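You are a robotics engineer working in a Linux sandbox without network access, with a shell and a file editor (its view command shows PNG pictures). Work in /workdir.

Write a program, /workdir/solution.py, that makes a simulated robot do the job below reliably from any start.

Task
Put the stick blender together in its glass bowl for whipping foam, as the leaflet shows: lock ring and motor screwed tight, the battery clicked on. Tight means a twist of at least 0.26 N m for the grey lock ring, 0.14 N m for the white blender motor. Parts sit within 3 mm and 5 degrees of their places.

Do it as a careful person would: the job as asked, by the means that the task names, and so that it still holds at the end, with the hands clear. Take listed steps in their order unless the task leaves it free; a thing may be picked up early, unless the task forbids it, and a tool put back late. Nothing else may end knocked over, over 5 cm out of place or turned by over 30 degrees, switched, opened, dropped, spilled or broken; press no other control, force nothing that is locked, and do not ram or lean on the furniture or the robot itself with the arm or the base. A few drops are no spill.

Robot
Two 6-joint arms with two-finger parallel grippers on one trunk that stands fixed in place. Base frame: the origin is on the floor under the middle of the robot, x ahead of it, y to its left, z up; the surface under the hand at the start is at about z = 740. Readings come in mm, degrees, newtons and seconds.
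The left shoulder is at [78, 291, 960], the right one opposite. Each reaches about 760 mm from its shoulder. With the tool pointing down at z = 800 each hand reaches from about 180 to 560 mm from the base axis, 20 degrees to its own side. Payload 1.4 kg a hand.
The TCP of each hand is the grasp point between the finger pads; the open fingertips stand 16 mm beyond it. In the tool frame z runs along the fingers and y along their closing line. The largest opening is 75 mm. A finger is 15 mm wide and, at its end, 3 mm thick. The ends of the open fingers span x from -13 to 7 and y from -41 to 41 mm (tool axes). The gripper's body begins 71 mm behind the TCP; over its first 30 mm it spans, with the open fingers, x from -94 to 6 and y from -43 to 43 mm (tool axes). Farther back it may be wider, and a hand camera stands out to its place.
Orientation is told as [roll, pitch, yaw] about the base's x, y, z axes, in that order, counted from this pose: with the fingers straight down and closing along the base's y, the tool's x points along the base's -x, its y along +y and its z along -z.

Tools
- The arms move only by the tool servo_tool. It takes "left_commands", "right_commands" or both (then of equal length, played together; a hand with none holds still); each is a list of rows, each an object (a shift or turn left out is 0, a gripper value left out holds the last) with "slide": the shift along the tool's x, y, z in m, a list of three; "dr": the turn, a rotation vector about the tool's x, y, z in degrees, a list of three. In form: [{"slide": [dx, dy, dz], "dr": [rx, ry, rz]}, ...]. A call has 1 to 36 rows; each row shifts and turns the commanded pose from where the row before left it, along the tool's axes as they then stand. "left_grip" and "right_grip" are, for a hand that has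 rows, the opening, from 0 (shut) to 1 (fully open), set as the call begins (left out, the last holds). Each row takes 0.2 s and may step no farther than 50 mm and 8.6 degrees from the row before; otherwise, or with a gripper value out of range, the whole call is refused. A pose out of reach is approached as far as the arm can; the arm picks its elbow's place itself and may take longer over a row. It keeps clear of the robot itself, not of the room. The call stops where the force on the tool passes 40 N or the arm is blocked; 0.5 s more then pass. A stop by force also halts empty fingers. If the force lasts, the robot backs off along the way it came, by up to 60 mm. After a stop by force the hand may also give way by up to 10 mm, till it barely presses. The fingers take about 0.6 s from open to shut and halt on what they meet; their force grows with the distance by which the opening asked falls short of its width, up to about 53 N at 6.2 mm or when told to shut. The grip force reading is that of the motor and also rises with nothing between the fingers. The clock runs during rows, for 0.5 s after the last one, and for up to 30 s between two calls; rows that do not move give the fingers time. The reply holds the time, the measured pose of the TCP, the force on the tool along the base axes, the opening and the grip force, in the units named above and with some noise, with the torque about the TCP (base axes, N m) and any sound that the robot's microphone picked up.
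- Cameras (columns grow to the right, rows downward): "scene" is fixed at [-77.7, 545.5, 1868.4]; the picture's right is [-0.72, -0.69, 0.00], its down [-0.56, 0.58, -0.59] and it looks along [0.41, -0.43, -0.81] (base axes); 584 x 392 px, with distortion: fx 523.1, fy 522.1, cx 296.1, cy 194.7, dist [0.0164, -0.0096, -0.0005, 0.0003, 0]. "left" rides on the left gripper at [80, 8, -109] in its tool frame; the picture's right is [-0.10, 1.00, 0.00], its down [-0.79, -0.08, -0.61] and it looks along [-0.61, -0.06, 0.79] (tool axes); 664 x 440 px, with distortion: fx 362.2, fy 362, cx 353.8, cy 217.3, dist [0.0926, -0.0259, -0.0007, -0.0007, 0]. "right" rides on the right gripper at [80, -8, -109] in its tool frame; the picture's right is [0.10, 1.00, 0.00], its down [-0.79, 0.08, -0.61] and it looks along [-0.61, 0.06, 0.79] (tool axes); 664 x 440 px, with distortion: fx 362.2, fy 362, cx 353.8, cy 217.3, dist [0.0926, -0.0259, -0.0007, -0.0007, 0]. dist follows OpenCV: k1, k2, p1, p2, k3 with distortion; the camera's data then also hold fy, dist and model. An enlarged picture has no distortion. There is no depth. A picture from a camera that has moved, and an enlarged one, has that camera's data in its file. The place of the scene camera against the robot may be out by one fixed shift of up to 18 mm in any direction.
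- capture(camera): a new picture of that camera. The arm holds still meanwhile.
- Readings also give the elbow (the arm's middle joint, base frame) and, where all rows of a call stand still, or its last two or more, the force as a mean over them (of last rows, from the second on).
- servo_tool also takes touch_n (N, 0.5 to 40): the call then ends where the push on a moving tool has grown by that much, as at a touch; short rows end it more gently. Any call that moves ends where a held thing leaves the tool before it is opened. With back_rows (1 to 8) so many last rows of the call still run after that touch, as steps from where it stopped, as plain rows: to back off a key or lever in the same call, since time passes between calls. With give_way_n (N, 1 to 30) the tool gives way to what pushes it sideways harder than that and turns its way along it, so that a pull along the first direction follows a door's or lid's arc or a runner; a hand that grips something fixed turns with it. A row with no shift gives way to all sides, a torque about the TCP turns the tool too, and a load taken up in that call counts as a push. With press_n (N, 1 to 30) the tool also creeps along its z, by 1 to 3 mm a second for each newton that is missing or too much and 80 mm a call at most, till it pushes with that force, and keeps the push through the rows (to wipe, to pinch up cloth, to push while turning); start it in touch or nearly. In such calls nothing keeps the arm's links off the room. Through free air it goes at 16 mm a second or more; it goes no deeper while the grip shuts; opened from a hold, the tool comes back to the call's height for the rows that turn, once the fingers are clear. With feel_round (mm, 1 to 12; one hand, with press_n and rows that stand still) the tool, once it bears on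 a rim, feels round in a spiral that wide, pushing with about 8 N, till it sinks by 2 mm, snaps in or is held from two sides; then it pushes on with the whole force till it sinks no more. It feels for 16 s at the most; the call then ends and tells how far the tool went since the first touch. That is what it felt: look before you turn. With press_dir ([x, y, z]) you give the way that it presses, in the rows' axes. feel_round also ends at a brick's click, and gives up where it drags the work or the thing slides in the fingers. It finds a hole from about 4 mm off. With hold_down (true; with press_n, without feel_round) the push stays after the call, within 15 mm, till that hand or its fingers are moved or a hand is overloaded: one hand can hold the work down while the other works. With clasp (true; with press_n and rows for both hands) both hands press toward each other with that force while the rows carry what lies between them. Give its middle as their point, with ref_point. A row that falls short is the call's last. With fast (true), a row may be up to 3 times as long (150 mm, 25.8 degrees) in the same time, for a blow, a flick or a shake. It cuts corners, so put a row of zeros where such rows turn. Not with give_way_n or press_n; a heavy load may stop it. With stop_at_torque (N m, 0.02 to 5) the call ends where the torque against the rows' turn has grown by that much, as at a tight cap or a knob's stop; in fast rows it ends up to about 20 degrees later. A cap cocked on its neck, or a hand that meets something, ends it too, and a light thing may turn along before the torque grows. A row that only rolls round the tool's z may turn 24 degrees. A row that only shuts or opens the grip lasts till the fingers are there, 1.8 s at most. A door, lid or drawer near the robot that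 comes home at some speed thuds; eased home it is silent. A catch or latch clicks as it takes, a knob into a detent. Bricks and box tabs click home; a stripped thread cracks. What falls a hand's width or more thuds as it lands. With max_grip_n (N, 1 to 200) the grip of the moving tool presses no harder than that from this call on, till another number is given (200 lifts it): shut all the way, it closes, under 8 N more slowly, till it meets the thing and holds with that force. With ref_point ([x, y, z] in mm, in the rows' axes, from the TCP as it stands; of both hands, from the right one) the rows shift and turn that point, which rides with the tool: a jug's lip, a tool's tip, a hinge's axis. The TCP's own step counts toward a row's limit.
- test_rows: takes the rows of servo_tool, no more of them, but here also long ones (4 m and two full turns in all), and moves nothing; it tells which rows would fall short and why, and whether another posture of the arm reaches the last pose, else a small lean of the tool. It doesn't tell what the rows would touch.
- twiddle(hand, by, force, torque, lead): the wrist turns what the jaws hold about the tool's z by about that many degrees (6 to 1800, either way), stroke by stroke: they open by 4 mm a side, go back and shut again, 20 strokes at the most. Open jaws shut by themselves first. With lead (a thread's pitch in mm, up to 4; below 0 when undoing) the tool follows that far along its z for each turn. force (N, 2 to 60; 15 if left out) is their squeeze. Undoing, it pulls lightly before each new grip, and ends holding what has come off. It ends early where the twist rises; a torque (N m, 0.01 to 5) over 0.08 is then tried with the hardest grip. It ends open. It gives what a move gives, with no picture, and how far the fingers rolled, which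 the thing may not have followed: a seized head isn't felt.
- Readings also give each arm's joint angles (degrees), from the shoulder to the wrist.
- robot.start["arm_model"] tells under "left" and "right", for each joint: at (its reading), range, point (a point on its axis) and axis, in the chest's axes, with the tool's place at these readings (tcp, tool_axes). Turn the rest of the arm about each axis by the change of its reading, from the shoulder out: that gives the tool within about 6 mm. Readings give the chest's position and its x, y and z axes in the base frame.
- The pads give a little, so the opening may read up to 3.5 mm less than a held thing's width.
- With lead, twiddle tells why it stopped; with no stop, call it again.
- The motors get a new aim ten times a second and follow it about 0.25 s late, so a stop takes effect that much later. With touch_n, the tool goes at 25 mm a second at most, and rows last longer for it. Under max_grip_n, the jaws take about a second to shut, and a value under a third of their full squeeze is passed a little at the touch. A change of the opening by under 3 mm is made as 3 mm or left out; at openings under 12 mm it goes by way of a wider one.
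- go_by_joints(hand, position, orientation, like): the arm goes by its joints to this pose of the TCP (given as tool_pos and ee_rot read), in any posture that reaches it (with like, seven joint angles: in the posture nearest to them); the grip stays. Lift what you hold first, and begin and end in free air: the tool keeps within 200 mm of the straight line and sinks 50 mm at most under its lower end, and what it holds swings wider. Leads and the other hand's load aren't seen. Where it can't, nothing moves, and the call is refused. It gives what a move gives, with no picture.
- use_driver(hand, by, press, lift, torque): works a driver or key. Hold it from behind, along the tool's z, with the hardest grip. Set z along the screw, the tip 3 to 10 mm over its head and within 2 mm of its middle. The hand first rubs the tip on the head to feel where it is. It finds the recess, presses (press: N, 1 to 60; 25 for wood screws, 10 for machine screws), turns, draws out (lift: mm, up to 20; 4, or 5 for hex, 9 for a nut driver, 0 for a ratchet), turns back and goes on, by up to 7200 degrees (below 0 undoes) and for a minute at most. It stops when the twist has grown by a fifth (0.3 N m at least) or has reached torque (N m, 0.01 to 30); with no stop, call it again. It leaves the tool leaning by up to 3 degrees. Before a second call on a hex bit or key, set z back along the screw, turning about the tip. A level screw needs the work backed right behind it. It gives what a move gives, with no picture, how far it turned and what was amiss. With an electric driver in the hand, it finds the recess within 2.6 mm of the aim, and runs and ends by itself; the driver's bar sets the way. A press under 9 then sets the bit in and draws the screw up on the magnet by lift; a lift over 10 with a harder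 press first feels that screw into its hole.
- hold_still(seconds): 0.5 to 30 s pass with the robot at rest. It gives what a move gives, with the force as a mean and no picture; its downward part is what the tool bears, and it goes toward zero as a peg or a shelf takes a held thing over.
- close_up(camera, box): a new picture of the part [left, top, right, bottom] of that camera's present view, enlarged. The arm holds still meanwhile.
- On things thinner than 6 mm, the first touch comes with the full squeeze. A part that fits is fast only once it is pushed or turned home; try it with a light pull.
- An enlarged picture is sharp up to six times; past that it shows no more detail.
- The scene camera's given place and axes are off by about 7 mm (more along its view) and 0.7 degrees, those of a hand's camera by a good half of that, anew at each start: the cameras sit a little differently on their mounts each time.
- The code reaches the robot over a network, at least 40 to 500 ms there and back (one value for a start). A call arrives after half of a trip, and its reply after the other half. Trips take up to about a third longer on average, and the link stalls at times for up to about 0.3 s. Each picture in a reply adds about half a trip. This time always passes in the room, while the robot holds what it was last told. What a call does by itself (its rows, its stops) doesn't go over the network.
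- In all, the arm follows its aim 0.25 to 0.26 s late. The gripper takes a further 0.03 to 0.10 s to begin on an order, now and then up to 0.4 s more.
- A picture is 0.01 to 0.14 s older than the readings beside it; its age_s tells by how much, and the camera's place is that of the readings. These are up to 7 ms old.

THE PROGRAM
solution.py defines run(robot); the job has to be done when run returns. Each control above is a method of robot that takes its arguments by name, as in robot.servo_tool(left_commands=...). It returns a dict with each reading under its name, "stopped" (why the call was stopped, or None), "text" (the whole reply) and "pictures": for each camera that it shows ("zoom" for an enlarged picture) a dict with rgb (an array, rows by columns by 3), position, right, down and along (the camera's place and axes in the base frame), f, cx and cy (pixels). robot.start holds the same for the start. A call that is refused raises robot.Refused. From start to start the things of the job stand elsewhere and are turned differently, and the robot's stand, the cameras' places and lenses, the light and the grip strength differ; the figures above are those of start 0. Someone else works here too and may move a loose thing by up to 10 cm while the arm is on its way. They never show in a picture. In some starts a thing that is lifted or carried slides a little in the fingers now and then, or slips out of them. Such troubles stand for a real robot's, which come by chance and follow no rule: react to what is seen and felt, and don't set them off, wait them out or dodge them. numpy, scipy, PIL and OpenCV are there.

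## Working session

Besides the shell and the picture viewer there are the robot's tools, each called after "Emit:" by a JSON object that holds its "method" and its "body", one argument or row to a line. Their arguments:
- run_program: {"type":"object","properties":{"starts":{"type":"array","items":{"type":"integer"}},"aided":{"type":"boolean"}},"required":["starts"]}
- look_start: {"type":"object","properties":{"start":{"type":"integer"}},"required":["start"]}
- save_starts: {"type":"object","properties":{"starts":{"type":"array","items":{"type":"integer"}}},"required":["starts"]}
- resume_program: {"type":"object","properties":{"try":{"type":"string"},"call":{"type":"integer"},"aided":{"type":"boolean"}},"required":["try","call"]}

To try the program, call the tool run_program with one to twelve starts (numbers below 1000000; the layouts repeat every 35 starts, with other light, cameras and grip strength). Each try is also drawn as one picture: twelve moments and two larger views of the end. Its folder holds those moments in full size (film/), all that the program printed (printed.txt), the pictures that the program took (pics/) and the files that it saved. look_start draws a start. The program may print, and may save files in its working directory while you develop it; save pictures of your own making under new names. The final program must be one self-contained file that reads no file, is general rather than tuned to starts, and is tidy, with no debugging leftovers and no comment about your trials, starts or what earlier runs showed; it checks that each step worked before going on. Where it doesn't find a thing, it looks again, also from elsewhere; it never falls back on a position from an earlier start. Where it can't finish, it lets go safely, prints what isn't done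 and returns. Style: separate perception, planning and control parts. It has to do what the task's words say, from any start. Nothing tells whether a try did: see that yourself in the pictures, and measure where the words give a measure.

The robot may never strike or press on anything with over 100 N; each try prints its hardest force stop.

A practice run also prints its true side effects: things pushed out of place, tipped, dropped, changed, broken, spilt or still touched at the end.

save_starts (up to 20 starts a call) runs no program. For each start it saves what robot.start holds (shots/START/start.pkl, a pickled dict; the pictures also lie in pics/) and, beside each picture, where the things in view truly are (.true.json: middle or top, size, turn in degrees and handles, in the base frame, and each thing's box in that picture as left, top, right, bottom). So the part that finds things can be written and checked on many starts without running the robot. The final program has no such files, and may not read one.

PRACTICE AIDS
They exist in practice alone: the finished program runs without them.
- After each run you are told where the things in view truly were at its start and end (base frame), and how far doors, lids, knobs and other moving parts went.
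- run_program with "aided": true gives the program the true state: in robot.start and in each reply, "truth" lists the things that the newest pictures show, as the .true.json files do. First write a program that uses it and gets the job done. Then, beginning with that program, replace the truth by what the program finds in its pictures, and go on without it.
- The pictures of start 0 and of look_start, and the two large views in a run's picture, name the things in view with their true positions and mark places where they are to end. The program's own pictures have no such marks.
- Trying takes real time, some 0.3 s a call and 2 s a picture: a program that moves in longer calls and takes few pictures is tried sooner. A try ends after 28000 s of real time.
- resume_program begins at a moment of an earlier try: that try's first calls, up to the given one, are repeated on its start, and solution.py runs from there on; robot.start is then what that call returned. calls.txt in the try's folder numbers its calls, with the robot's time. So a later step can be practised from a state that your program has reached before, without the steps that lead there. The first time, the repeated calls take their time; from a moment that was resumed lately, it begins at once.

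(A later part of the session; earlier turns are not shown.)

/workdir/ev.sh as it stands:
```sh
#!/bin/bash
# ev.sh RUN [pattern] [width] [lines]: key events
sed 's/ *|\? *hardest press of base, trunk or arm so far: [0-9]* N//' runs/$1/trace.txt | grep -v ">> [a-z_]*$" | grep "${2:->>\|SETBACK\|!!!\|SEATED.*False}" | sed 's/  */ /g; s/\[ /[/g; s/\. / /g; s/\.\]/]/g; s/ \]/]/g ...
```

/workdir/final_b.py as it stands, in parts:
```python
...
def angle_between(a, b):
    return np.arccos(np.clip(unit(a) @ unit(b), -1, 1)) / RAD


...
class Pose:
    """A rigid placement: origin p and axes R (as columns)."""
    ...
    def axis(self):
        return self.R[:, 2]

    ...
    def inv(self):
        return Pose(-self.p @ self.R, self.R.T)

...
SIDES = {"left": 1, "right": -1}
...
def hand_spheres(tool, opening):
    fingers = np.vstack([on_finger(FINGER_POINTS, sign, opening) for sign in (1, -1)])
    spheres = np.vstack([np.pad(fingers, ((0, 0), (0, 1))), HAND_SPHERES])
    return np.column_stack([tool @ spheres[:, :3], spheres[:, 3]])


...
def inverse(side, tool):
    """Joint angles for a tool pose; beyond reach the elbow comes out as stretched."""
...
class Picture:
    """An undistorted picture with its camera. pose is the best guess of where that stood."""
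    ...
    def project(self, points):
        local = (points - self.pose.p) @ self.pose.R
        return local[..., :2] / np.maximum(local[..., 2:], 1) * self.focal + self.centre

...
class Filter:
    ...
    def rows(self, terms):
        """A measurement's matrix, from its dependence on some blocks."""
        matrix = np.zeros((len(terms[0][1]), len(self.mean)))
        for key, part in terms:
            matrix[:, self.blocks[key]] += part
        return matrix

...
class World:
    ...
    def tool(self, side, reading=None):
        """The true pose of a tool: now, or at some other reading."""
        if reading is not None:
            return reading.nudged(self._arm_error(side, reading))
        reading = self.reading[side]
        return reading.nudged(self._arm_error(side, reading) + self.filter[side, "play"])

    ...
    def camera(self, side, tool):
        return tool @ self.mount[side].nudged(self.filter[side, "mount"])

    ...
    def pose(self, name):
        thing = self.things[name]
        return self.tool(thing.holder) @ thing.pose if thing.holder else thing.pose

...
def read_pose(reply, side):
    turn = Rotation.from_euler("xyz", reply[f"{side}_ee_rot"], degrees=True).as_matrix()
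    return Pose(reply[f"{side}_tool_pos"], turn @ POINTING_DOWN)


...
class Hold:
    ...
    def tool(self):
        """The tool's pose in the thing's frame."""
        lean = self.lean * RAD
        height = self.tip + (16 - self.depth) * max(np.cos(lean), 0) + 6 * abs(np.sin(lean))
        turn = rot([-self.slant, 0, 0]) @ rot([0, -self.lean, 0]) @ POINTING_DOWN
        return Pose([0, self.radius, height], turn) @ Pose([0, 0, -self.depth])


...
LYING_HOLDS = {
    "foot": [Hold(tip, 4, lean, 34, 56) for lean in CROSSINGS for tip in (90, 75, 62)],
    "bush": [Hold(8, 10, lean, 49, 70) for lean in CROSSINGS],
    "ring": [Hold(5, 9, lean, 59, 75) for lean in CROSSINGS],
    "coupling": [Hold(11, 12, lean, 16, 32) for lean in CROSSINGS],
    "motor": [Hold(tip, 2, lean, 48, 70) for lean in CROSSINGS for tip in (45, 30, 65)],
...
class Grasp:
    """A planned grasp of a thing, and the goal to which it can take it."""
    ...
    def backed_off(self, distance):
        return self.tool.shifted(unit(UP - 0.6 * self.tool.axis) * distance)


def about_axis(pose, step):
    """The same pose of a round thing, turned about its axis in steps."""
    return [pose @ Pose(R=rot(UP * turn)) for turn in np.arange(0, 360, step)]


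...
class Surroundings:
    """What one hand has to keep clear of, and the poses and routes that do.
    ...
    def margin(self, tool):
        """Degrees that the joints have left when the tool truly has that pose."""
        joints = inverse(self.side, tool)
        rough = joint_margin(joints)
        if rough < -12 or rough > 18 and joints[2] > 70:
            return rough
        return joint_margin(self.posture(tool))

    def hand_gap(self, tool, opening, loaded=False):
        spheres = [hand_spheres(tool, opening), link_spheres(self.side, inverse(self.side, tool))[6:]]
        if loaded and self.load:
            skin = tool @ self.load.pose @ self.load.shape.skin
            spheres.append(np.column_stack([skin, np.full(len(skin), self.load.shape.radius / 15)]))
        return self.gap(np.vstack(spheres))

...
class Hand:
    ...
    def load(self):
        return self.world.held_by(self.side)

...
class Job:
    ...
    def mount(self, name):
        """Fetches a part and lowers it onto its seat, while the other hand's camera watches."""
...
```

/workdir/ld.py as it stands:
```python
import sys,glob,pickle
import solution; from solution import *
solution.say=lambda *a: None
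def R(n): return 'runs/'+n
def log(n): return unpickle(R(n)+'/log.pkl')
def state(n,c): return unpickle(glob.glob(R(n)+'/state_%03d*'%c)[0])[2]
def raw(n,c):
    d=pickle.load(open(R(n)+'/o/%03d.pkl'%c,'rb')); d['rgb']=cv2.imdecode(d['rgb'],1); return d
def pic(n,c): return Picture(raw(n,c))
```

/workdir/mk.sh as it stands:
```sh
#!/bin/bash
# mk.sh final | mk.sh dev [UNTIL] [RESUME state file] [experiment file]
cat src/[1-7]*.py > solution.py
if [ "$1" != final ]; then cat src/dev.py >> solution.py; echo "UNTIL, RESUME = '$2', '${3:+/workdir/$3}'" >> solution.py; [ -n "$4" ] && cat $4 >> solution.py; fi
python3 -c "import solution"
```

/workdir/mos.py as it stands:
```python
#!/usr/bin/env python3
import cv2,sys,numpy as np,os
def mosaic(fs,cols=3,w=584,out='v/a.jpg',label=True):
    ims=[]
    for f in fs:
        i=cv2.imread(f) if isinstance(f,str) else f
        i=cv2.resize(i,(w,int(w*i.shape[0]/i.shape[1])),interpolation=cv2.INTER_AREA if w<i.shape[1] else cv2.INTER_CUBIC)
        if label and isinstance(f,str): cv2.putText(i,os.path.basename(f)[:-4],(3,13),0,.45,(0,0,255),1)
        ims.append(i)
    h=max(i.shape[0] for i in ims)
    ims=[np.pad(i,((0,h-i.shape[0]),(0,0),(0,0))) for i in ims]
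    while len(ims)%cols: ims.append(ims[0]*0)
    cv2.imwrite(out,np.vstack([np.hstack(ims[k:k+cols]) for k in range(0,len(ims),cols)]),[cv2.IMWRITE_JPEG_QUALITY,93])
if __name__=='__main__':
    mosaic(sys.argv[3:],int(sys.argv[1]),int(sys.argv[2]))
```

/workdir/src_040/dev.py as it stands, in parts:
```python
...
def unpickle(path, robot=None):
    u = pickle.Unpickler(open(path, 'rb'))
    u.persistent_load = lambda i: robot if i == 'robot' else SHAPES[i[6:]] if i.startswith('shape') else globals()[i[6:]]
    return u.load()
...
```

Emit:
{"method": "run_program", "body": {
  "starts": [136,137,138,139,140,141,142,143,144,145,146,147]
}}

```text
start 136: the program ran to its end; ended at 1045 s after 504 calls; force stops 0; side effects: none; picture: runs/040_start136/film.png
truly, at the start (base frame, mm): bowl stand middle [633.0, -65.0, 756.0], turned 166.0 degrees; small glass bowl middle [623.0, 129.0, 784.0], turned -89.0 degrees; white blender foot middle [466.0, 2.0, 814.0], turned 82.0 degrees; clear splash lid middle [631.0, -261.0, 762.0], turned -89.0 degrees; teal shaft bush middle [481.0, 105.0, 757.0], turned -89.0 degrees; black drive coupling middle [524.0, -144.0, 760.0], turned 79.0 degrees; grey lock ring middle [408.0, 172.0, 754.0], turned -79.0 degrees; white blender motor middle [400.0, -128.0, 764.0], turned -143.0 degrees; teal battery pack middle [489.0, -244.0, 769.0], turned -89.0 degrees; green parts board middle [582.0, -67.0, 744.0], turned -89.0 degrees
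truly, at the end (base frame, mm): bowl stand middle [263.0, -7.0, 748.0], turned -167.0 degrees; small glass bowl middle [263.0, -7.0, 785.0], turned 179.0 degrees; white blender foot middle [264.0, -8.0, 819.0], turned 6.0 degrees; clear splash lid middle [263.0, -8.0, 828.0], turned -66.0 degrees; grey lock ring middle [263.0, -8.0, 840.0], turned 169.0 degrees; white blender motor middle [264.0, -8.0, 925.0], turned -150.0 degrees; teal battery pack middle [264.0, -8.0, 992.0], turned 32.0 degrees; teal t-shirt middle [561.0, 493.0, 772.0], its own corners (two of the hem, then the upper outer ends) [[565.0, 414.0, 741.0], [557.0, 486.0, 741.0], [659.0, 542.0, 741.0], [484.0, 438.0, 741.0]], the middle of its top edge [584.0, 577.0, 745.0], 20% lying open
The ring is tight at 0.37 N m.
The motor is tight at 0.28 N m.
The battery has clicked on.

start 137: the program ran to its end; ended at 987 s after 486 calls; force stops 0; side effects: none; picture: runs/040_start137/film.png
truly, at the start (base frame, mm): bowl stand middle [532.0, -120.0, 756.0], turned -89.0 degrees; small glass bowl middle [581.0, 59.0, 784.0], turned 6.0 degrees; white blender foot middle [400.0, -141.0, 814.0], turned 117.0 degrees; clear splash lid middle [575.0, -314.0, 762.0], turned -89.0 degrees; teal shaft bush middle [427.0, 53.0, 757.0], turned -89.0 degrees; black drive coupling middle [445.0, -346.0, 760.0], turned 148.0 degrees; grey lock ring middle [395.0, 150.0, 758.0], turned -152.0 degrees; white blender motor middle [439.0, -217.0, 802.0], turned -89.0 degrees; teal battery pack middle [387.0, -347.0, 769.0], turned 174.0 degrees; teal t-shirt middle [511.0, 443.0, 772.0], its own corners (two of the hem, then the upper outer ends) [[515.0, 364.0, 741.0], [507.0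, 436.0, 741.0], [609.0, 492.0, 741.0], [434.0, 388.0, 741.0]], the middle of its top edge [534.0, 527.0, 745.0], 20% lying open; green parts board middle [527.0, -120.0, 744.0], turned -89.0 degrees
truly, at the end (base frame, mm): bowl stand middle [286.0, -37.0, 748.0], turned -43.0 degrees; small glass bowl middle [286.0, -38.0, 785.0], turned -68.0 degrees; white blender foot middle [285.0, -39.0, 819.0], turned 128.0 degrees; clear splash lid middle [285.0, -39.0, 828.0], turned 92.0 degrees; grey lock ring middle [285.0, -39.0, 840.0], turned 77.0 degrees; white blender motor middle [285.0, -39.0, 925.0], turned -88.0 degrees; teal battery pack middle [286.0, -39.0, 992.0], turned -157.0 degrees; teal t-shirt middle [511.0, 443.0, 772.0], its own corners (two of the hem, then the upper outer ends) [[515.0, 364.0, 741.0], [507.0, 436.0, 741.0], [609.0, 492.0, 741.0], [434.0, 388.0, 741.0]], the middle of its top edge [534.0, 527.0, 745.0], 20% lying open
The ring is tight at 0.48 N m.
The motor is tight at 0.29 N m.
The battery has clicked on.

start 138: the program ran to its end; ended at 1211 s after 545 calls; force stops 0; side effects: none; picture: runs/040_start138/film.png
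truly, at the start (base frame, mm): bowl stand middle [547.0, -116.0, 756.0], turned 33.0 degrees; small glass bowl middle [596.0, 73.0, 784.0], turned -89.0 degrees; white blender foot middle [393.0, -130.0, 814.0], turned -20.0 degrees; clear splash lid middle [573.0, -328.0, 762.0], turned -91.0 degrees; teal shaft bush middle [438.0, 44.0, 757.0], turned -91.0 degrees; black drive coupling middle [461.0, -423.0, 760.0], turned 156.0 degrees; grey lock ring middle [434.0, 259.0, 750.0], turned 174.0 degrees; white blender motor middle [394.0, -235.0, 772.0], turned -54.0 degrees; teal battery pack middle [396.0, -324.0, 769.0], turned 134.0 degrees; green parts board middle [531.0, -133.0, 744.0], turned -91.0 degrees; teal t-shirt middle [511.0, 443.0, 772.0], its own corners (two of the hem, then the upper outer ends) [[515.0, 364.0, 741.0], [507.0, 436.0, 741.0], [609.0, 492.0, 741.0], [434.0, 388.0, 741.0]], the middle of its top edge [534.0, 527.0, 745.0], 20% lying open
truly, at the end (base frame, mm): small glass bowl middle [282.0, -23.0, 785.0], turned -169.0 degrees; white blender foot middle [281.0, -24.0, 819.0], turned -125.0 degrees; clear splash lid middle [281.0, -24.0, 828.0], turned 162.0 degrees; grey lock ring middle [281.0, -24.0, 840.0], turned -116.0 degrees; white blender motor middle [281.0, -24.0, 925.0], turned -168.0 degrees; teal battery pack middle [281.0, -24.0, 992.0], turned 124.0 degrees; teal t-shirt middle [511.0, 443.0, 772.0], its own corners (two of the hem, then the upper outer ends) [[515.0, 364.0, 741.0], [507.0, 436.0, 741.0], [609.0, 492.0, 741.0], [434.0, 388.0, 741.0]], the middle of its top edge [534.0, 527.0, 745.0], 20% lying open
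Trying again: the stand slipped out of the hand.
The ring is tight at 0.41 N m.
The motor is tight at 0.29 N m.
The battery has clicked on.

start 139: the program ran to its end; ended at 956 s after 471 calls; force stops 0; side effects: none; picture: runs/040_start139/film.png
truly, at the start (base frame, mm): bowl stand middle [616.0, 72.0, 756.0], turned -91.0 degrees; small glass bowl middle [629.0, 258.0, 784.0], turned -91.0 degrees; white blender foot middle [492.0, 160.0, 814.0], turned -91.0 degrees; clear splash lid middle [624.0, -132.0, 762.0], turned -91.0 degrees; teal shaft bush middle [440.0, 238.0, 757.0], turned -64.0 degrees; black drive coupling middle [501.0, -196.0, 760.0], turned -30.0 degrees; grey lock ring middle [468.0, 345.0, 758.0], turned 165.0 degrees; white blender motor middle [478.0, 82.0, 772.0], turned -40.0 degrees; teal battery pack middle [424.0, -178.0, 767.0], turned -97.0 degrees; teal t-shirt middle [561.0, 643.0, 772.0], its own corners (two of the hem, then the upper outer ends) [[565.0, 564.0, 741.0], [557.0, 636.0, 741.0], [659.0, 692.0, 741.0], [484.0, 588.0, 741.0]], the middle of its top edge [584.0, 727.0, 745.0], 20% lying open
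truly, at the end (base frame, mm): small glass bowl middle [292.0, -37.0, 785.0], turned 164.0 degrees; clear splash lid middle [292.0, -37.0, 828.0], turned -153.0 degrees; grey lock ring middle [292.0, -37.0, 840.0], turned 28.0 degrees; white blender motor middle [292.0, -37.0, 925.0], turned 11.0 degrees; teal battery pack middle [292.0, -37.0, 992.0], turned -46.0 degrees
The ring is tight at 0.53 N m.
The motor is tight at 0.29 N m.
The battery has clicked on.

start 140: the program ran to its end; ended at 1037 s after 516 calls; force stops 0; side effects: none; picture: runs/040_start140/film.png
truly, at the start (base frame, mm): bowl stand middle [609.0, 24.0, 756.0], turned -51.0 degrees; small glass bowl middle [630.0, 211.0, 784.0], turned -89.0 degrees; white blender foot middle [370.0, -59.0, 806.0], turned -40.0 degrees; clear splash lid middle [635.0, -179.0, 762.0], turned -89.0 degrees; teal shaft bush middle [489.0, 189.0, 757.0], turned -89.0 degrees; black drive coupling middle [424.0, -188.0, 748.0], turned 88.0 degrees; grey lock ring middle [478.0, 296.0, 758.0], turned -32.0 degrees; white blender motor middle [466.0, -79.0, 772.0], turned 107.0 degrees; teal battery pack middle [493.0, -161.0, 769.0], turned -89.0 degrees; green parts board middle [588.0, 15.0, 744.0], turned -89.0 degrees
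truly, at the end (base frame, mm): bowl stand middle [293.0, -42.0, 748.0], turned 10.0 degrees; small glass bowl middle [292.0, -42.0, 785.0], turned 179.0 degrees; white blender foot middle [291.0, -42.0, 819.0], turned -27.0 degrees; clear splash lid middle [291.0, -42.0, 828.0], turned -54.0 degrees; grey lock ring middle [291.0, -42.0, 840.0], turned 118.0 degrees; white blender motor middle [291.0, -42.0, 925.0], turned 150.0 degrees; teal battery pack middle [291.0, -42.0, 993.0], turned 1.0 degrees; teal t-shirt middle [560.0, 593.0, 772.0], its own corners (two of the hem, then the upper outer ends) [[565.0, 514.0, 741.0], [557.0, 586.0, 741.0], [659.0, 643.0, 741.0], [484.0, 538.0, 741.0]], the middle of its top edge [583.0, 677.0, 745.0], 20% lying open
The ring is tight at 0.37 N m.
The motor is tight at 0.33 N m.
The battery has clicked on.

start 141: the program ran to its end; ended at 1326 s after 601 calls; force stops 0; side effects: none; picture: runs/040_start141/film.png
truly, at the start (base frame, mm): bowl stand middle [585.0, -80.0, 756.0], turned -90.0 degrees; small glass bowl middle [631.0, 93.0, 784.0], turned 8.0 degrees; white blender foot middle [333.0, -143.0, 806.0], turned 84.0 degrees; clear splash lid middle [625.0, -275.0, 762.0], turned -90.0 degrees; teal shaft bush middle [465.0, 89.0, 757.0], turned -153.0 degrees; black drive coupling middle [495.0, -399.0, 748.0], turned 3.0 degrees; grey lock ring middle [431.0, 192.0, 757.0], turned -7.0 degrees; white blender motor middle [377.0, -88.0, 764.0], turned -176.0 degrees; teal battery pack middle [498.0, -281.0, 769.0], turned 93.0 degrees; green parts board middle [580.0, -80.0, 744.0], turned -90.0 degrees
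truly, at the end (base frame, mm): small glass bowl middle [262.0, -7.0, 785.0], turned -97.0 degrees; clear splash lid middle [262.0, -8.0, 828.0], turned -99.0 degrees; white blender motor middle [263.0, -9.0, 925.0], turned -171.0 degrees; teal battery pack middle [263.0, -9.0, 992.0], turned 123.0 degrees; teal t-shirt middle [561.0, 493.0, 772.0], its own corners (two of the hem, then the upper outer ends) [[565.0, 414.0, 741.0], [557.0, 486.0, 741.0], [659.0, 542.0, 741.0], [484.0, 438.0, 741.0]], the middle of its top edge [584.0, 577.0, 745.0], 20% lying open
Trying again: the stand is not where it was.
The ring is tight at 0.43 N m.
The motor is tight at 0.28 N m.
The battery has clicked on.

start 142: the program ran to its end; ended at 3979 s after 1088 calls; force stops 0; side effects: none; picture: runs/040_start142/film.png
truly, at the start (base frame, mm): bowl stand middle [631.0, -27.0, 756.0], turned 81.0 degrees; small glass bowl middle [620.0, 150.0, 784.0], turned 98.0 degrees; white blender foot middle [327.0, -43.0, 763.0], turned -114.0 degrees; clear splash lid middle [620.0, -218.0, 762.0], turned -87.0 degrees; teal shaft bush middle [460.0, 144.0, 757.0], turned -87.0 degrees; black drive coupling middle [472.0, -251.0, 760.0], turned 17.0 degrees; grey lock ring middle [383.0, 238.0, 754.0], turned 167.0 degrees; white blender motor middle [442.0, -112.0, 772.0], turned 39.0 degrees; teal battery pack middle [418.0, -199.0, 767.0], turned 75.0 degrees; green parts board middle [566.0, -26.0, 744.0], turned -87.0 degrees
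truly, at the end (base frame, mm): bowl stand middle [295.0, -42.0, 748.0], turned 98.0 degrees; small glass bowl middle [295.0, -41.0, 785.0], turned 13.0 degrees; clear splash lid middle [620.0, -218.0, 762.0], turned -87.0 degrees; teal shaft bush middle [460.0, 144.0, 757.0], turned -87.0 degrees; black drive coupling middle [472.0, -251.0, 760.0], turned 17.0 degrees; grey lock ring middle [383.0, 238.0, 754.0], turned 167.0 degrees; white blender motor middle [445.0, -115.0, 772.0], turned -44.0 degrees; teal battery pack middle [418.0, -199.0, 767.0], turned 75.0 degrees; teal t-shirt middle [561.0, 543.0, 772.0], its own corners (two of the hem, then the upper outer ends) [[565.0, 464.0, 741.0], [557.0, 536.0, 741.0], [659.0, 592.0, 741.0], [484.0, 488.0, 741.0]], the middle of its top edge [584.0, 627.0, 745.0], 20% lying open
Trying again: the foot slipped out of the hand.
Trying again: no hand can get at the foot.
Trying again: no hand can get at the foot.
Trying again: no hand can get at the foot.
Trying again: no hand can get at the foot.
Trying again: no hand can get at the foot.
Trying again: no hand can get at the foot.
Trying again: no hand can get at the foot.
Trying again: no hand can get at the foot.
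Trying again: no hand can get at the foot.
Trying again: no hand can get at the foot.
Trying again: no hand can get at the foot.
Giving up: no hand can get at the foot.
Not done: mount the foot, mount the lid, mount the bush, mount the ring, screw the ring, mount the coupling, mount the motor, screw the motor, mount the battery

start 143: the program ran to its end; ended at 1055 s after 534 calls; force stops 0; side effects: none; picture: runs/040_start143/film.png
truly, at the start (base frame, mm): bowl stand middle [500.0, 48.0, 756.0], turned 2.0 degrees; small glass bowl middle [575.0, 215.0, 784.0], turned -90.0 degrees; white blender foot middle [285.0, -49.0, 806.0], turned 140.0 degrees; clear splash lid middle [575.0, -175.0, 762.0], turned -90.0 degrees; teal shaft bush middle [452.0, 192.0, 757.0], turned -90.0 degrees; black drive coupling middle [433.0, -300.0, 748.0], turned -180.0 degrees; grey lock ring middle [399.0, 311.0, 756.0], turned -91.0 degrees; white blender motor middle [440.0, -75.0, 802.0], turned -90.0 degrees; teal battery pack middle [378.0, -196.0, 768.0], turned 121.0 degrees; teal t-shirt middle [511.0, 593.0, 772.0], its own corners (two of the hem, then the upper outer ends) [[515.0, 514.0, 741.0], [507.0, 586.0, 741.0], [609.0, 642.0, 741.0], [434.0, 538.0, 741.0]], the middle of its top edge [534.0, 677.0, 745.0], 20% lying open
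truly, at the end (base frame, mm): bowl stand middle [286.0, -39.0, 748.0], turned 61.0 degrees; small glass bowl middle [287.0, -39.0, 785.0], turned -167.0 degrees; white blender foot middle [287.0, -40.0, 819.0], turned 139.0 degrees; clear splash lid middle [287.0, -40.0, 828.0], turned -74.0 degrees; grey lock ring middle [287.0, -40.0, 840.0], turned -157.0 degrees; white blender motor middle [287.0, -40.0, 925.0], turned -59.0 degrees; teal battery pack middle [287.0, -40.0, 992.0], turned 173.0 degrees; teal t-shirt middle [511.0, 593.0, 772.0], its own corners (two of the hem, then the upper outer ends) [[515.0, 514.0, 741.0], [507.0, 586.0, 741.0], [609.0, 642.0, 741.0], [434.0, 538.0, 741.0]], the middle of its top edge [534.0, 677.0, 745.0], 20% lying open
The ring is tight at 0.46 N m.
The motor is tight at 0.27 N m.
The battery has clicked on.

start 144: the program ran to its end; ended at 1185 s after 538 calls; force stops 0; side effects: none; picture: runs/040_start144/film.png
truly, at the start (base frame, mm): bowl stand middle [573.0, 24.0, 756.0], turned -176.0 degrees; small glass bowl middle [584.0, 215.0, 784.0], turned -94.0 degrees; white blender foot middle [451.0, 14.0, 814.0], turned 125.0 degrees; clear splash lid middle [575.0, -175.0, 762.0], turned -90.0 degrees; teal shaft bush middle [433.0, 195.0, 757.0], turned -90.0 degrees; black drive coupling middle [452.0, -278.0, 760.0], turned 141.0 degrees; grey lock ring middle [309.0, 266.0, 750.0], turned -122.0 degrees; white blender motor middle [352.0, 20.0, 768.0], turned -100.0 degrees; teal battery pack middle [426.0, -116.0, 769.0], turned 84.0 degrees; green parts board middle [530.0, 20.0, 744.0], turned -90.0 degrees; teal t-shirt middle [510.0, 593.0, 772.0], its own corners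 (two of the hem, then the upper outer ends) [[515.0, 514.0, 741.0], [507.0, 586.0, 741.0], [609.0, 643.0, 741.0], [434.0, 538.0, 741.0]], the middle of its top edge [533.0, 677.0, 745.0], 20% lying open
truly, at the end (base frame, mm): bowl stand middle [295.0, -40.0, 748.0], turned 66.0 degrees; small glass bowl middle [294.0, -40.0, 785.0], turned -147.0 degrees; white blender foot middle [293.0, -41.0, 819.0], turned 43.0 degrees; clear splash lid middle [293.0, -41.0, 828.0], turned -117.0 degrees; grey lock ring middle [293.0, -41.0, 840.0], turned 35.0 degrees; white blender motor middle [293.0, -41.0, 925.0], turned -96.0 degrees; teal battery pack middle [293.0, -41.0, 993.0], turned 103.0 degrees; teal t-shirt middle [510.0, 593.0, 772.0], its own corners (two of the hem, then the upper outer ends) [[515.0, 514.0, 741.0], [507.0, 586.0, 741.0], [609.0, 643.0, 741.0], [434.0, 538.0, 741.0]], the middle of its top edge [533.0, 677.0, 745.0], 20% lying open
The ring is tight at 0.38 N m.
The motor is tight at 0.28 N m.
The battery has clicked on.

start 145: the program ran to its end; ended at 1497 s after 626 calls; force stops 0; side effects: none; picture: runs/040_start145/film.png
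truly, at the start (base frame, mm): bowl stand middle [583.0, 36.0, 756.0], turned 110.0 degrees; small glass bowl middle [580.0, 229.0, 784.0], turned -89.0 degrees; white blender foot middle [304.0, 122.0, 763.0], turned 78.0 degrees; clear splash lid middle [584.0, -161.0, 762.0], turned -89.0 degrees; teal shaft bush middle [394.0, 216.0, 757.0], turned 92.0 degrees; black drive coupling middle [453.0, -248.0, 760.0], turned -126.0 degrees; grey lock ring middle [404.0, 369.0, 750.0], turned 136.0 degrees; white blender motor middle [351.0, -107.0, 768.0], turned -112.0 degrees; teal battery pack middle [385.0, -169.0, 767.0], turned 84.0 degrees; green parts board middle [537.0, 34.0, 744.0], turned -89.0 degrees
truly, at the end (base frame, mm): small glass bowl middle [295.0, -38.0, 785.0], turned -163.0 degrees; white blender foot middle [295.0, -39.0, 819.0], turned -30.0 degrees; clear splash lid middle [295.0, -39.0, 828.0], turned 116.0 degrees; grey lock ring middle [295.0, -39.0, 840.0], turned -118.0 degrees; white blender motor middle [295.0, -39.0, 925.0], turned -25.0 degrees; teal battery pack middle [295.0, -39.0, 992.0], turned 14.0 degrees; teal t-shirt middle [510.0, 593.0, 772.0], its own corners (two of the hem, then the upper outer ends) [[515.0, 514.0, 741.0], [507.0, 586.0, 741.0], [609.0, 643.0, 741.0], [434.0, 538.0, 741.0]], the middle of its top edge [533.0, 677.0, 745.0], 20% lying open
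Trying again: the right hand was stopped.
Trying again: the foot does not sit right.
Trying again: the lid is not where it was.
The ring is tight at 0.48 N m.
The motor is tight at 0.29 N m.
The battery has clicked on.

start 146: the program ran to its end; ended at 1173 s after 486 calls; force stops 0; side effects: none; picture: runs/040_start146/film.png
truly, at the start (base frame, mm): bowl stand middle [590.0, -37.0, 756.0], turned -90.0 degrees; small glass bowl middle [630.0, 158.0, 784.0], turned -90.0 degrees; white blender foot middle [466.0, 50.0, 814.0], turned 130.0 degrees; clear splash lid middle [629.0, -232.0, 762.0], turned -90.0 degrees; teal shaft bush middle [488.0, 138.0, 757.0], turned -90.0 degrees; black drive coupling middle [570.0, -358.0, 748.0], turned -19.0 degrees; grey lock ring middle [452.0, 348.0, 750.0], turned 24.0 degrees; white blender motor middle [457.0, -84.0, 772.0], turned 146.0 degrees; teal battery pack middle [484.0, -183.0, 769.0], turned 170.0 degrees; green parts board middle [585.0, -37.0, 744.0], turned -90.0 degrees; teal t-shirt middle [561.0, 543.0, 772.0], its own corners (two of the hem, then the upper outer ends) [[565.0, 464.0, 741.0], [557.0, 536.0, 741.0], [659.0, 592.0, 741.0], [484.0, 488.0, 741.0]], the middle of its top edge [584.0, 627.0, 745.0], 20% lying open
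truly, at the end (base frame, mm): bowl stand middle [294.0, -41.0, 748.0], turned 30.0 degrees; small glass bowl middle [293.0, -42.0, 785.0], turned 165.0 degrees; white blender foot middle [292.0, -43.0, 819.0], turned 45.0 degrees; clear splash lid middle [292.0, -42.0, 828.0], turned 139.0 degrees; grey lock ring middle [292.0, -42.0, 840.0], turned 169.0 degrees; white blender motor middle [292.0, -43.0, 925.0], turned 109.0 degrees; teal battery pack middle [292.0, -42.0, 993.0], turned 119.0 degrees; teal t-shirt middle [561.0, 543.0, 772.0], its own corners (two of the hem, then the upper outer ends) [[565.0, 464.0, 741.0], [557.0, 536.0, 741.0], [659.0, 592.0, 741.0], [484.0, 488.0, 741.0]], the middle of its top edge [584.0, 627.0, 745.0], 20% lying open
The ring is tight at 0.58 N m.
The motor is tight at 0.33 N m.
The battery has clicked on.

start 147: the program ran to its end; ended at 1269 s after 551 calls; force stops 0; side effects: none; picture: runs/040_start147/film.png
truly, at the start (base frame, mm): bowl stand middle [594.0, -128.0, 756.0], turned -3.0 degrees; small glass bowl middle [609.0, 78.0, 784.0], turned -90.0 degrees; white blender foot middle [428.0, -85.0, 814.0], turned 122.0 degrees; clear splash lid middle [607.0, -312.0, 762.0], turned -90.0 degrees; teal shaft bush middle [441.0, 34.0, 757.0], turned 21.0 degrees; black drive coupling middle [491.0, -326.0, 760.0], turned -50.0 degrees; grey lock ring middle [432.0, 137.0, 758.0], turned 162.0 degrees; white blender motor middle [468.0, -178.0, 772.0], turned -76.0 degrees; teal battery pack middle [434.0, -293.0, 769.0], turned 88.0 degrees; green parts board middle [563.0, -116.0, 744.0], turned -90.0 degrees; teal t-shirt middle [561.0, 443.0, 772.0], its own corners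 (two of the hem, then the upper outer ends) [[565.0, 364.0, 741.0], [557.0, 436.0, 741.0], [659.0, 492.0, 741.0], [484.0, 388.0, 741.0]], the middle of its top edge [584.0, 527.0, 745.0], 20% lying open
truly, at the end (base frame, mm): bowl stand middle [281.0, -40.0, 748.0], turned 137.0 degrees; small glass bowl middle [281.0, -39.0, 785.0], turned -176.0 degrees; white blender foot middle [282.0, -39.0, 819.0], turned 6.0 degrees; clear splash lid middle [282.0, -39.0, 828.0], turned 127.0 degrees; grey lock ring middle [282.0, -39.0, 840.0], turned -157.0 degrees; white blender motor middle [282.0, -39.0, 925.0], turned -119.0 degrees; teal battery pack middle [282.0, -39.0, 992.0], turned 114.0 degrees; teal t-shirt middle [561.0, 443.0, 772.0], its own corners (two of the hem, then the upper outer ends) [[565.0, 364.0, 741.0], [557.0, 436.0, 741.0], [659.0, 492.0, 741.0], [484.0, 388.0, 741.0]], the middle of its top edge [584.0, 527.0, 745.0], 20% lying open
Trying again: the lid slipped out of the hand.
The ring is tight at 0.40 N m.
The motor is tight at 0.23 N m.
The battery has clicked on.
```

```bash
cd /workdir; ls runs/040_start142/pics | head -5; ls runs/040_start142/pics | wc -l; grep -n go_by runs/040_start142/calls.txt runs/040_start145/calls.txt
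```

```text
000_left.json
000_left.png
000_right.json
000_right.png
000_scene.json
836
runs/040_start142/calls.txt:1:1 0.9 s go_by_joints
runs/040_start142/calls.txt:5:5 9.4 s go_by_joints
runs/040_start142/calls.txt:51:51 125.8 s go_by_joints
runs/040_start142/calls.txt:63:63 165.5 s go_by_joints
runs/040_start145/calls.txt:1:1 0.9 s go_by_joints
runs/040_start145/calls.txt:5:5 9.7 s go_by_joints
runs/040_start145/calls.txt:57:57 145.8 s go_by_joints
runs/040_start145/calls.txt:62:62 157.6 s go_by_joints
```

View /workdir/runs/040_start142/film.png

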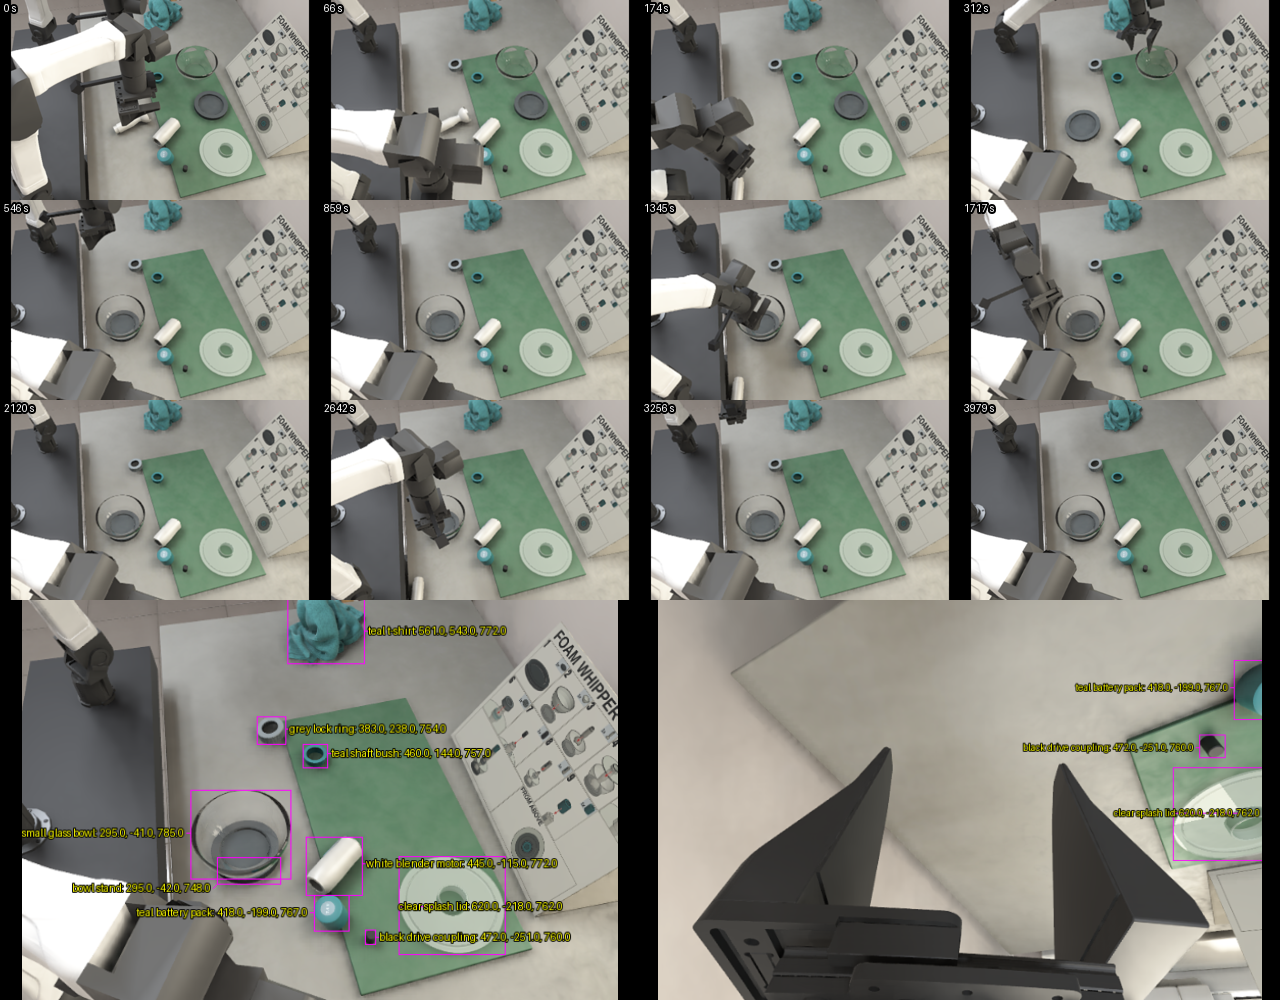

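```bash
cd /workdir && sed -n 48,70p runs/040_start142/calls.txt | tr '\n' ';'; ls runs/040_start142/pics/*.png | sed -n 20,34p | xargs -n1 basename | tr '\n' ' '; python3 mos.py 3 440 $(ls runs/040_start142/pics/*.png | sed -n 19,27p)
```

```text
48 116.6 s servo_tool;49 116.7 s capture;50 125.0 s servo_tool;51 125.8 s go_by_joints;52 126.6 s servo_tool;53 128.3 s servo_tool;54 136.3 s servo_tool;55 138.2 s servo_tool;56 146.2 s servo_tool;57 147.4 s servo_tool;58 147.4 s capture;59 154.8 s servo_tool;60 154.8 s capture;61 162.9 s servo_tool;62 164.7 s servo_tool;63 165.5 s go_by_joints;64 168.3 s servo_tool;65 168.3 s capture;66 174.2 s servo_tool;67 174.3 s capture;68 177.6 s servo_tool;69 177.6 s capture;70 182.4 s servo_tool;059_left.png 071_left.png 074_left.png 080_right.png 083_right.png 085_right.png 089_left.png 091_left.png 093_left.png 096_left.png 098_left.png 1001_left.png 1006_right.png 1009_left.png 1012_right.png 
```

View /workdir/v/a.jpg

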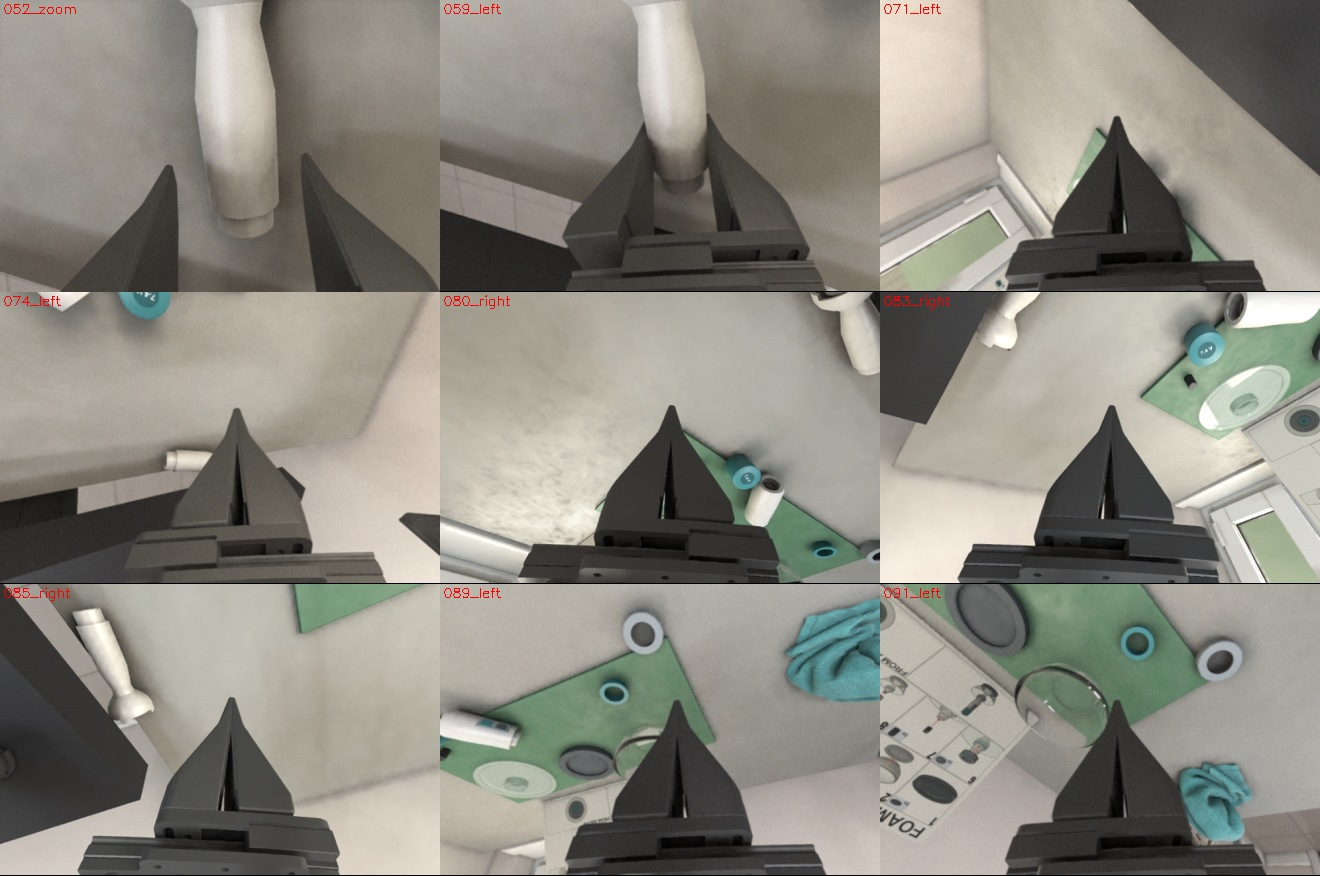

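```bash
cd /workdir && cat > xfresh.py <<'E'
_run = run
def run(robot):
    pictures = {s: robot.capture(camera=s)['pictures'][s] for s in SIDES}
    class R:
        start = dict(robot.start, pictures=pictures); Refused = robot.Refused
        def __getattr__(s, n): return getattr(robot, n)
    _run(R())
E
./mk.sh dev place_stand '' xfresh.py; cat mc.py
```

```text
# mc.py SEED COUNT NAMES: can fallen things be got at?
from ld import *
import time
rng=np.random.default_rng(int(sys.argv[1]) if sys.argv[1].isdigit() else 0); order=list(JOINTS)
def case(name,r,ang,tilt,yaw):
    j=unpickle(glob.glob('runs/032_start69/state_*place_stand*')[0])[2]; w=j.world; j.site=np.array([290,-40,w.floor(np.array([290.,-40,0]))])
    w.things['stand'].pose=Pose(j.site)
    for n in order[:order.index(name)]: w.things[n].pose=w.seat(n)
    j.todo=[('mount',n) for n in order[order.index(name):]]; sh=SHAPES[name]; del w.things[name]
    while True:
        p=j.site+rot(UP*ang)@[r,0,0]; p[2]=w.floor(p); P=sh.resting(tilt,yaw).shifted(p); X=P@sh.skin
        if X[:,0].min()<175 or r>400: return None
        if all(s.distance(q.inv()@X).min()>1 for s,q in w.solids()): break
        r+=3
    P=P.shifted(UP*max(0,(w.floor(X)-X[:,2]).max())); w.put(name,P,spread(1,1)); return j,r
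def solve(j,name):
    steps=[]
    def shift(g): steps.append('%s%d'%(g.name[:2],g.hold.lean)); j.world.things[g.name]=Thing(SHAPES[g.name],g.goal.pose)
    def sweep(n):
        s=plan_sweep(j.world,n)
        if s: steps.append('SW'); j.world.things[n]=Thing(SHAPES[n],j.world.pose(n).shifted((s[1][3].p-s[1][1].p)*.85))
        return bool(s)
    j.mover.shift=shift; j.mover.sweep=sweep; J=JOINTS[name]
    try: shift(j._prepared_grasp(name,Goal(j.world.seat(name).shifted(UP*J.stop),J.gates[0].height+20-J.stop)))
    except Setback: steps.append('FAIL')
    return steps
Setback.__init__=Exception.__init__
if __name__=='__main__':
 for name in sys.argv[3:]:
  print(name,end=': '); n=0
  while n<int(sys.argv[2]):
    sh=SHAPES[name]; tilt=rng.choice([0,sh.lying,180] if sh.tumbles else [sh.lying or 0]); ang,yaw=rng.integers(-150,150),rng.integers(0,360)
    c=case(name,rng.uniform(80,190),ang,tilt,yaw)
    if not c: continue
    n+=1; t=time.time(); s=solve(c[0],name); print('r%d a%d t%d y%d %s %ds'%(c[1],ang,tilt,yaw,','.join(s),time.time()-t),end=' | ',flush=True)
  print()
```

Emit:
{"method": "resume_program", "body": {
  "try": "040_start142",
  "call": 54,
  "aided": true
}}

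```text
start 142: the program ran to its end; ended at 354 s after 79 calls; force stops 0; side effects: none; picture: runs/041_start142/film.png
truly, at the start (base frame, mm): bowl stand middle [631.0, -27.0, 756.0], turned 81.0 degrees; small glass bowl middle [620.0, 150.0, 784.0], turned 98.0 degrees; white blender foot middle [327.0, -43.0, 763.0], turned -114.0 degrees; clear splash lid middle [620.0, -218.0, 762.0], turned -87.0 degrees; teal shaft bush middle [460.0, 144.0, 757.0], turned -87.0 degrees; black drive coupling middle [472.0, -251.0, 760.0], turned 17.0 degrees; grey lock ring middle [383.0, 238.0, 754.0], turned 167.0 degrees; white blender motor middle [442.0, -112.0, 772.0], turned 39.0 degrees; teal battery pack middle [418.0, -199.0, 767.0], turned 75.0 degrees; green parts board middle [566.0, -26.0, 744.0], turned -87.0 degrees
truly, at the end (base frame, mm): bowl stand middle [631.0, -27.0, 756.0], turned 81.0 degrees; small glass bowl middle [620.0, 150.0, 784.0], turned 98.0 degrees; clear splash lid middle [620.0, -218.0, 762.0], turned -87.0 degrees; teal shaft bush middle [460.0, 144.0, 757.0], turned -87.0 degrees; black drive coupling middle [472.0, -251.0, 760.0], turned 17.0 degrees; grey lock ring middle [383.0, 238.0, 754.0], turned 167.0 degrees; white blender motor middle [442.0, -112.0, 772.0], turned 39.0 degrees; teal battery pack middle [418.0, -199.0, 767.0], turned 75.0 degrees; teal t-shirt middle [561.0, 543.0, 772.0], its own corners (two of the hem, then the upper outer ends) [[565.0, 464.0, 741.0], [557.0, 536.0, 741.0], [659.0, 592.0, 741.0], [484.0, 488.0, 741.0]], the middle of its top edge [584.0, 627.0, 745.0], 20% lying open
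[35 foot is nowhere to be seen] Trying again: the foot is nowhere to be seen.
STOPPED
```

```bash
cd /workdir && ./mk.sh dev && ./ev.sh 041_start142 'FIND foot'; ls runs/041_start142/state*; cat > t3.py <<'E'
from ld import *
j=unpickle(glob.glob('runs/041_start142/state_*place_stand*')[0])[2]; w=j.world; P=w.pose('foot'); print(P.p,P.axis.round(2).tolist())
for side in SIDES:
    room=Surroundings(w,side,alone=True); rows=[]
    for hold in LYING_HOLDS['foot']:
        for t in about_axis(P,10):
            g=Grasp('foot',side,hold,t@hold.tool())
            if g.tool.axis[2]>-0.3: continue
            m=min(room.margin(g.tool),room.margin(g.backed_off(45))+2)
            if m<-5: continue
            gap=min(room.hand_gap(g.backed_off(d),hold.opening) for d in (0,12,28,45))
            hg=room.gap(hand_spheres(g.tool,hold.opening))
            rows.append((min(m-5,gap-1.5),hold.tip,hold.lean,m,gap,hg,abs(g.tool.R[2,1]),*inverse(side,g.tool)))
    print(side); print(np.array(sorted(rows)[::-1][:8]))
E
python3 t3.py
```

```text
35 FIND foot None true [188, -289, 763] 96 16s
77 FIND foot 0.56 [187.9 -287.8 759.8] tilt 98 true [188, -289, 763] 96 109s
runs/041_start142/state_000_recover.pkl
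runs/041_start142/state_035_recover.pkl
runs/041_start142/state_077_place_stand.pkl
[ 178.8 -352.2  769.4] [0.14, 0.98, -0.15]
left
[[ -8.7  90.  -45.   40.9  -7.2  -7.2   0.5 -64.   63.3  77.5  -3.1 -47.1   4.3]
 [ -8.8  90.  -55.   29.5  -7.3  -7.3   0.5 -65.   69.   58.8  23.3 -44.9  13.4]
 [ -9.   90.  -65.   15.6  -7.5  -7.5   0.3 -68.7  72.1  45.8  39.6 -32.1  19.9]
 [ -9.   62.  -45.   19.1  -7.5  -7.5   0.8 -62.4  79.9  49.2   9.3 -62.2  -8.6]
 [ -9.1  90.  -45.   49.5  -7.6  -7.6   0.3 -66.2  59.   84.5  -8.3 -38.5   8.5]
 [ -9.1  90.  -55.   40.7  -7.6  -7.6   0.3 -67.3  62.8  69.3  14.7 -35.8  14.8]
 [ -9.4  90.  -45.   31.2  -7.9  -7.9   0.6 -62.1  68.6  69.8   1.5 -55.3  -0.2]
 [ -9.4  75.  -45.   23.9  -7.9  -7.9   0.8 -61.6  77.2  55.4   7.1 -62.7  -7.3]]
right
[[  -8.4   62.   105.    16.2   -6.9   -6.9    0.9    0.9   53.8  114.4   68.6   18.1  -77.6]
 [  -8.4   62.  -105.    17.4   -6.9   -6.9    0.9  -17.4   52.4  119.4   66.8    2.7   92.5]
 [  -8.5   90.   -75.     5.7   -7.    -7.     0.5   14.2   30.4  135.1   50.9   -9.8  113.7]
 [  -8.6   90.    70.    27.5   -7.1   -7.1    0.5   34.5   44.6  123.3   52.8   -1.3  -50.1]
 [  -8.7   62.    80.    20.9   -7.2   -7.2    0.8   18.1   51.5  117.1   64.     5.3  -67.2]
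 [  -8.7   90.   -65.    -1.1   -7.2   -7.2    0.5   21.3   35.2  130.4   56.7  -14.2  120.3]
 [  -8.8   62.   120.    17.4   -7.3   -7.3    0.9   -8.6   52.1  117.3   66.7   25.   -82.3]
 [  -8.8   62.   130.    17.8   -7.3   -7.3    0.9  -15.1   51.9  119.    65.9   29.6  -85.8]]
```

```bash
cd /workdir; cat > t4.py <<'E'
from ld import *
import json
w=unpickle(glob.glob('runs/041_start142/state_*place_stand*')[0])[2].world; out=[]
for f in glob.glob('runs/040_start142/pics/*_left.json')+glob.glob('runs/040_start142/pics/*_right.json'):
    d=json.load(open(f)); side='left' if 'left' in f else 'right'
    if 'position' not in d: continue
    cam=Pose(d['position'],np.array([d['right'],d['down'],d['along']]).T); l=cam.inv()@np.array([152,cam.p[1]*0.8,780])
    out.append((angle_between(l,np.array([0,-0.3,1]))+max(0,300-cam.p[0])+max(0,cam.p[2]-1000)/5,f,side,d))
for i,(s,f,side,d) in enumerate(sorted(out,key=lambda o:o[0])[:4]):
    im=cv2.imread(f[:-4]+'png'); d['rgb']=im[...,::-1].copy(); p=Picture(d); p.pose=w.camera(side,w.tool(side,p.read_pose@w.mount[side].inv())); print(f,p.pose.p)
    for x,z,c in ((152,870,(0,0,255)),(152,830,(0,255,255)),(152,790,(0,255,0)),(152,740,(255,0,0))):
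        X=np.array([[x,y,z] for y in range(-420,421,10)],float); X=X[(p.pose.inv()@X)[:,2]>80]
        for u in p.project(X):
            if abs(u).max()<2000: cv2.circle(im,(int(u[0]),int(u[1])),1,c,-1)
    cv2.imwrite('v/b%d.png'%i,(255*(im/255.)**0.7).astype(np.uint8))
E
python3 t4.py && python3 mos.py 2 640 v/b[0-3].png
```

```text
runs/040_start142/pics/551_left.json [ 336.8 -142.4 1081.9]
runs/040_start142/pics/993_right.json [ 337.  -359.4 1069.3]
runs/040_start142/pics/465_right.json [ 311.3 -382.3 1098.9]
runs/040_start142/pics/278_left.json [ 311.9  -70.5 1049.4]
```

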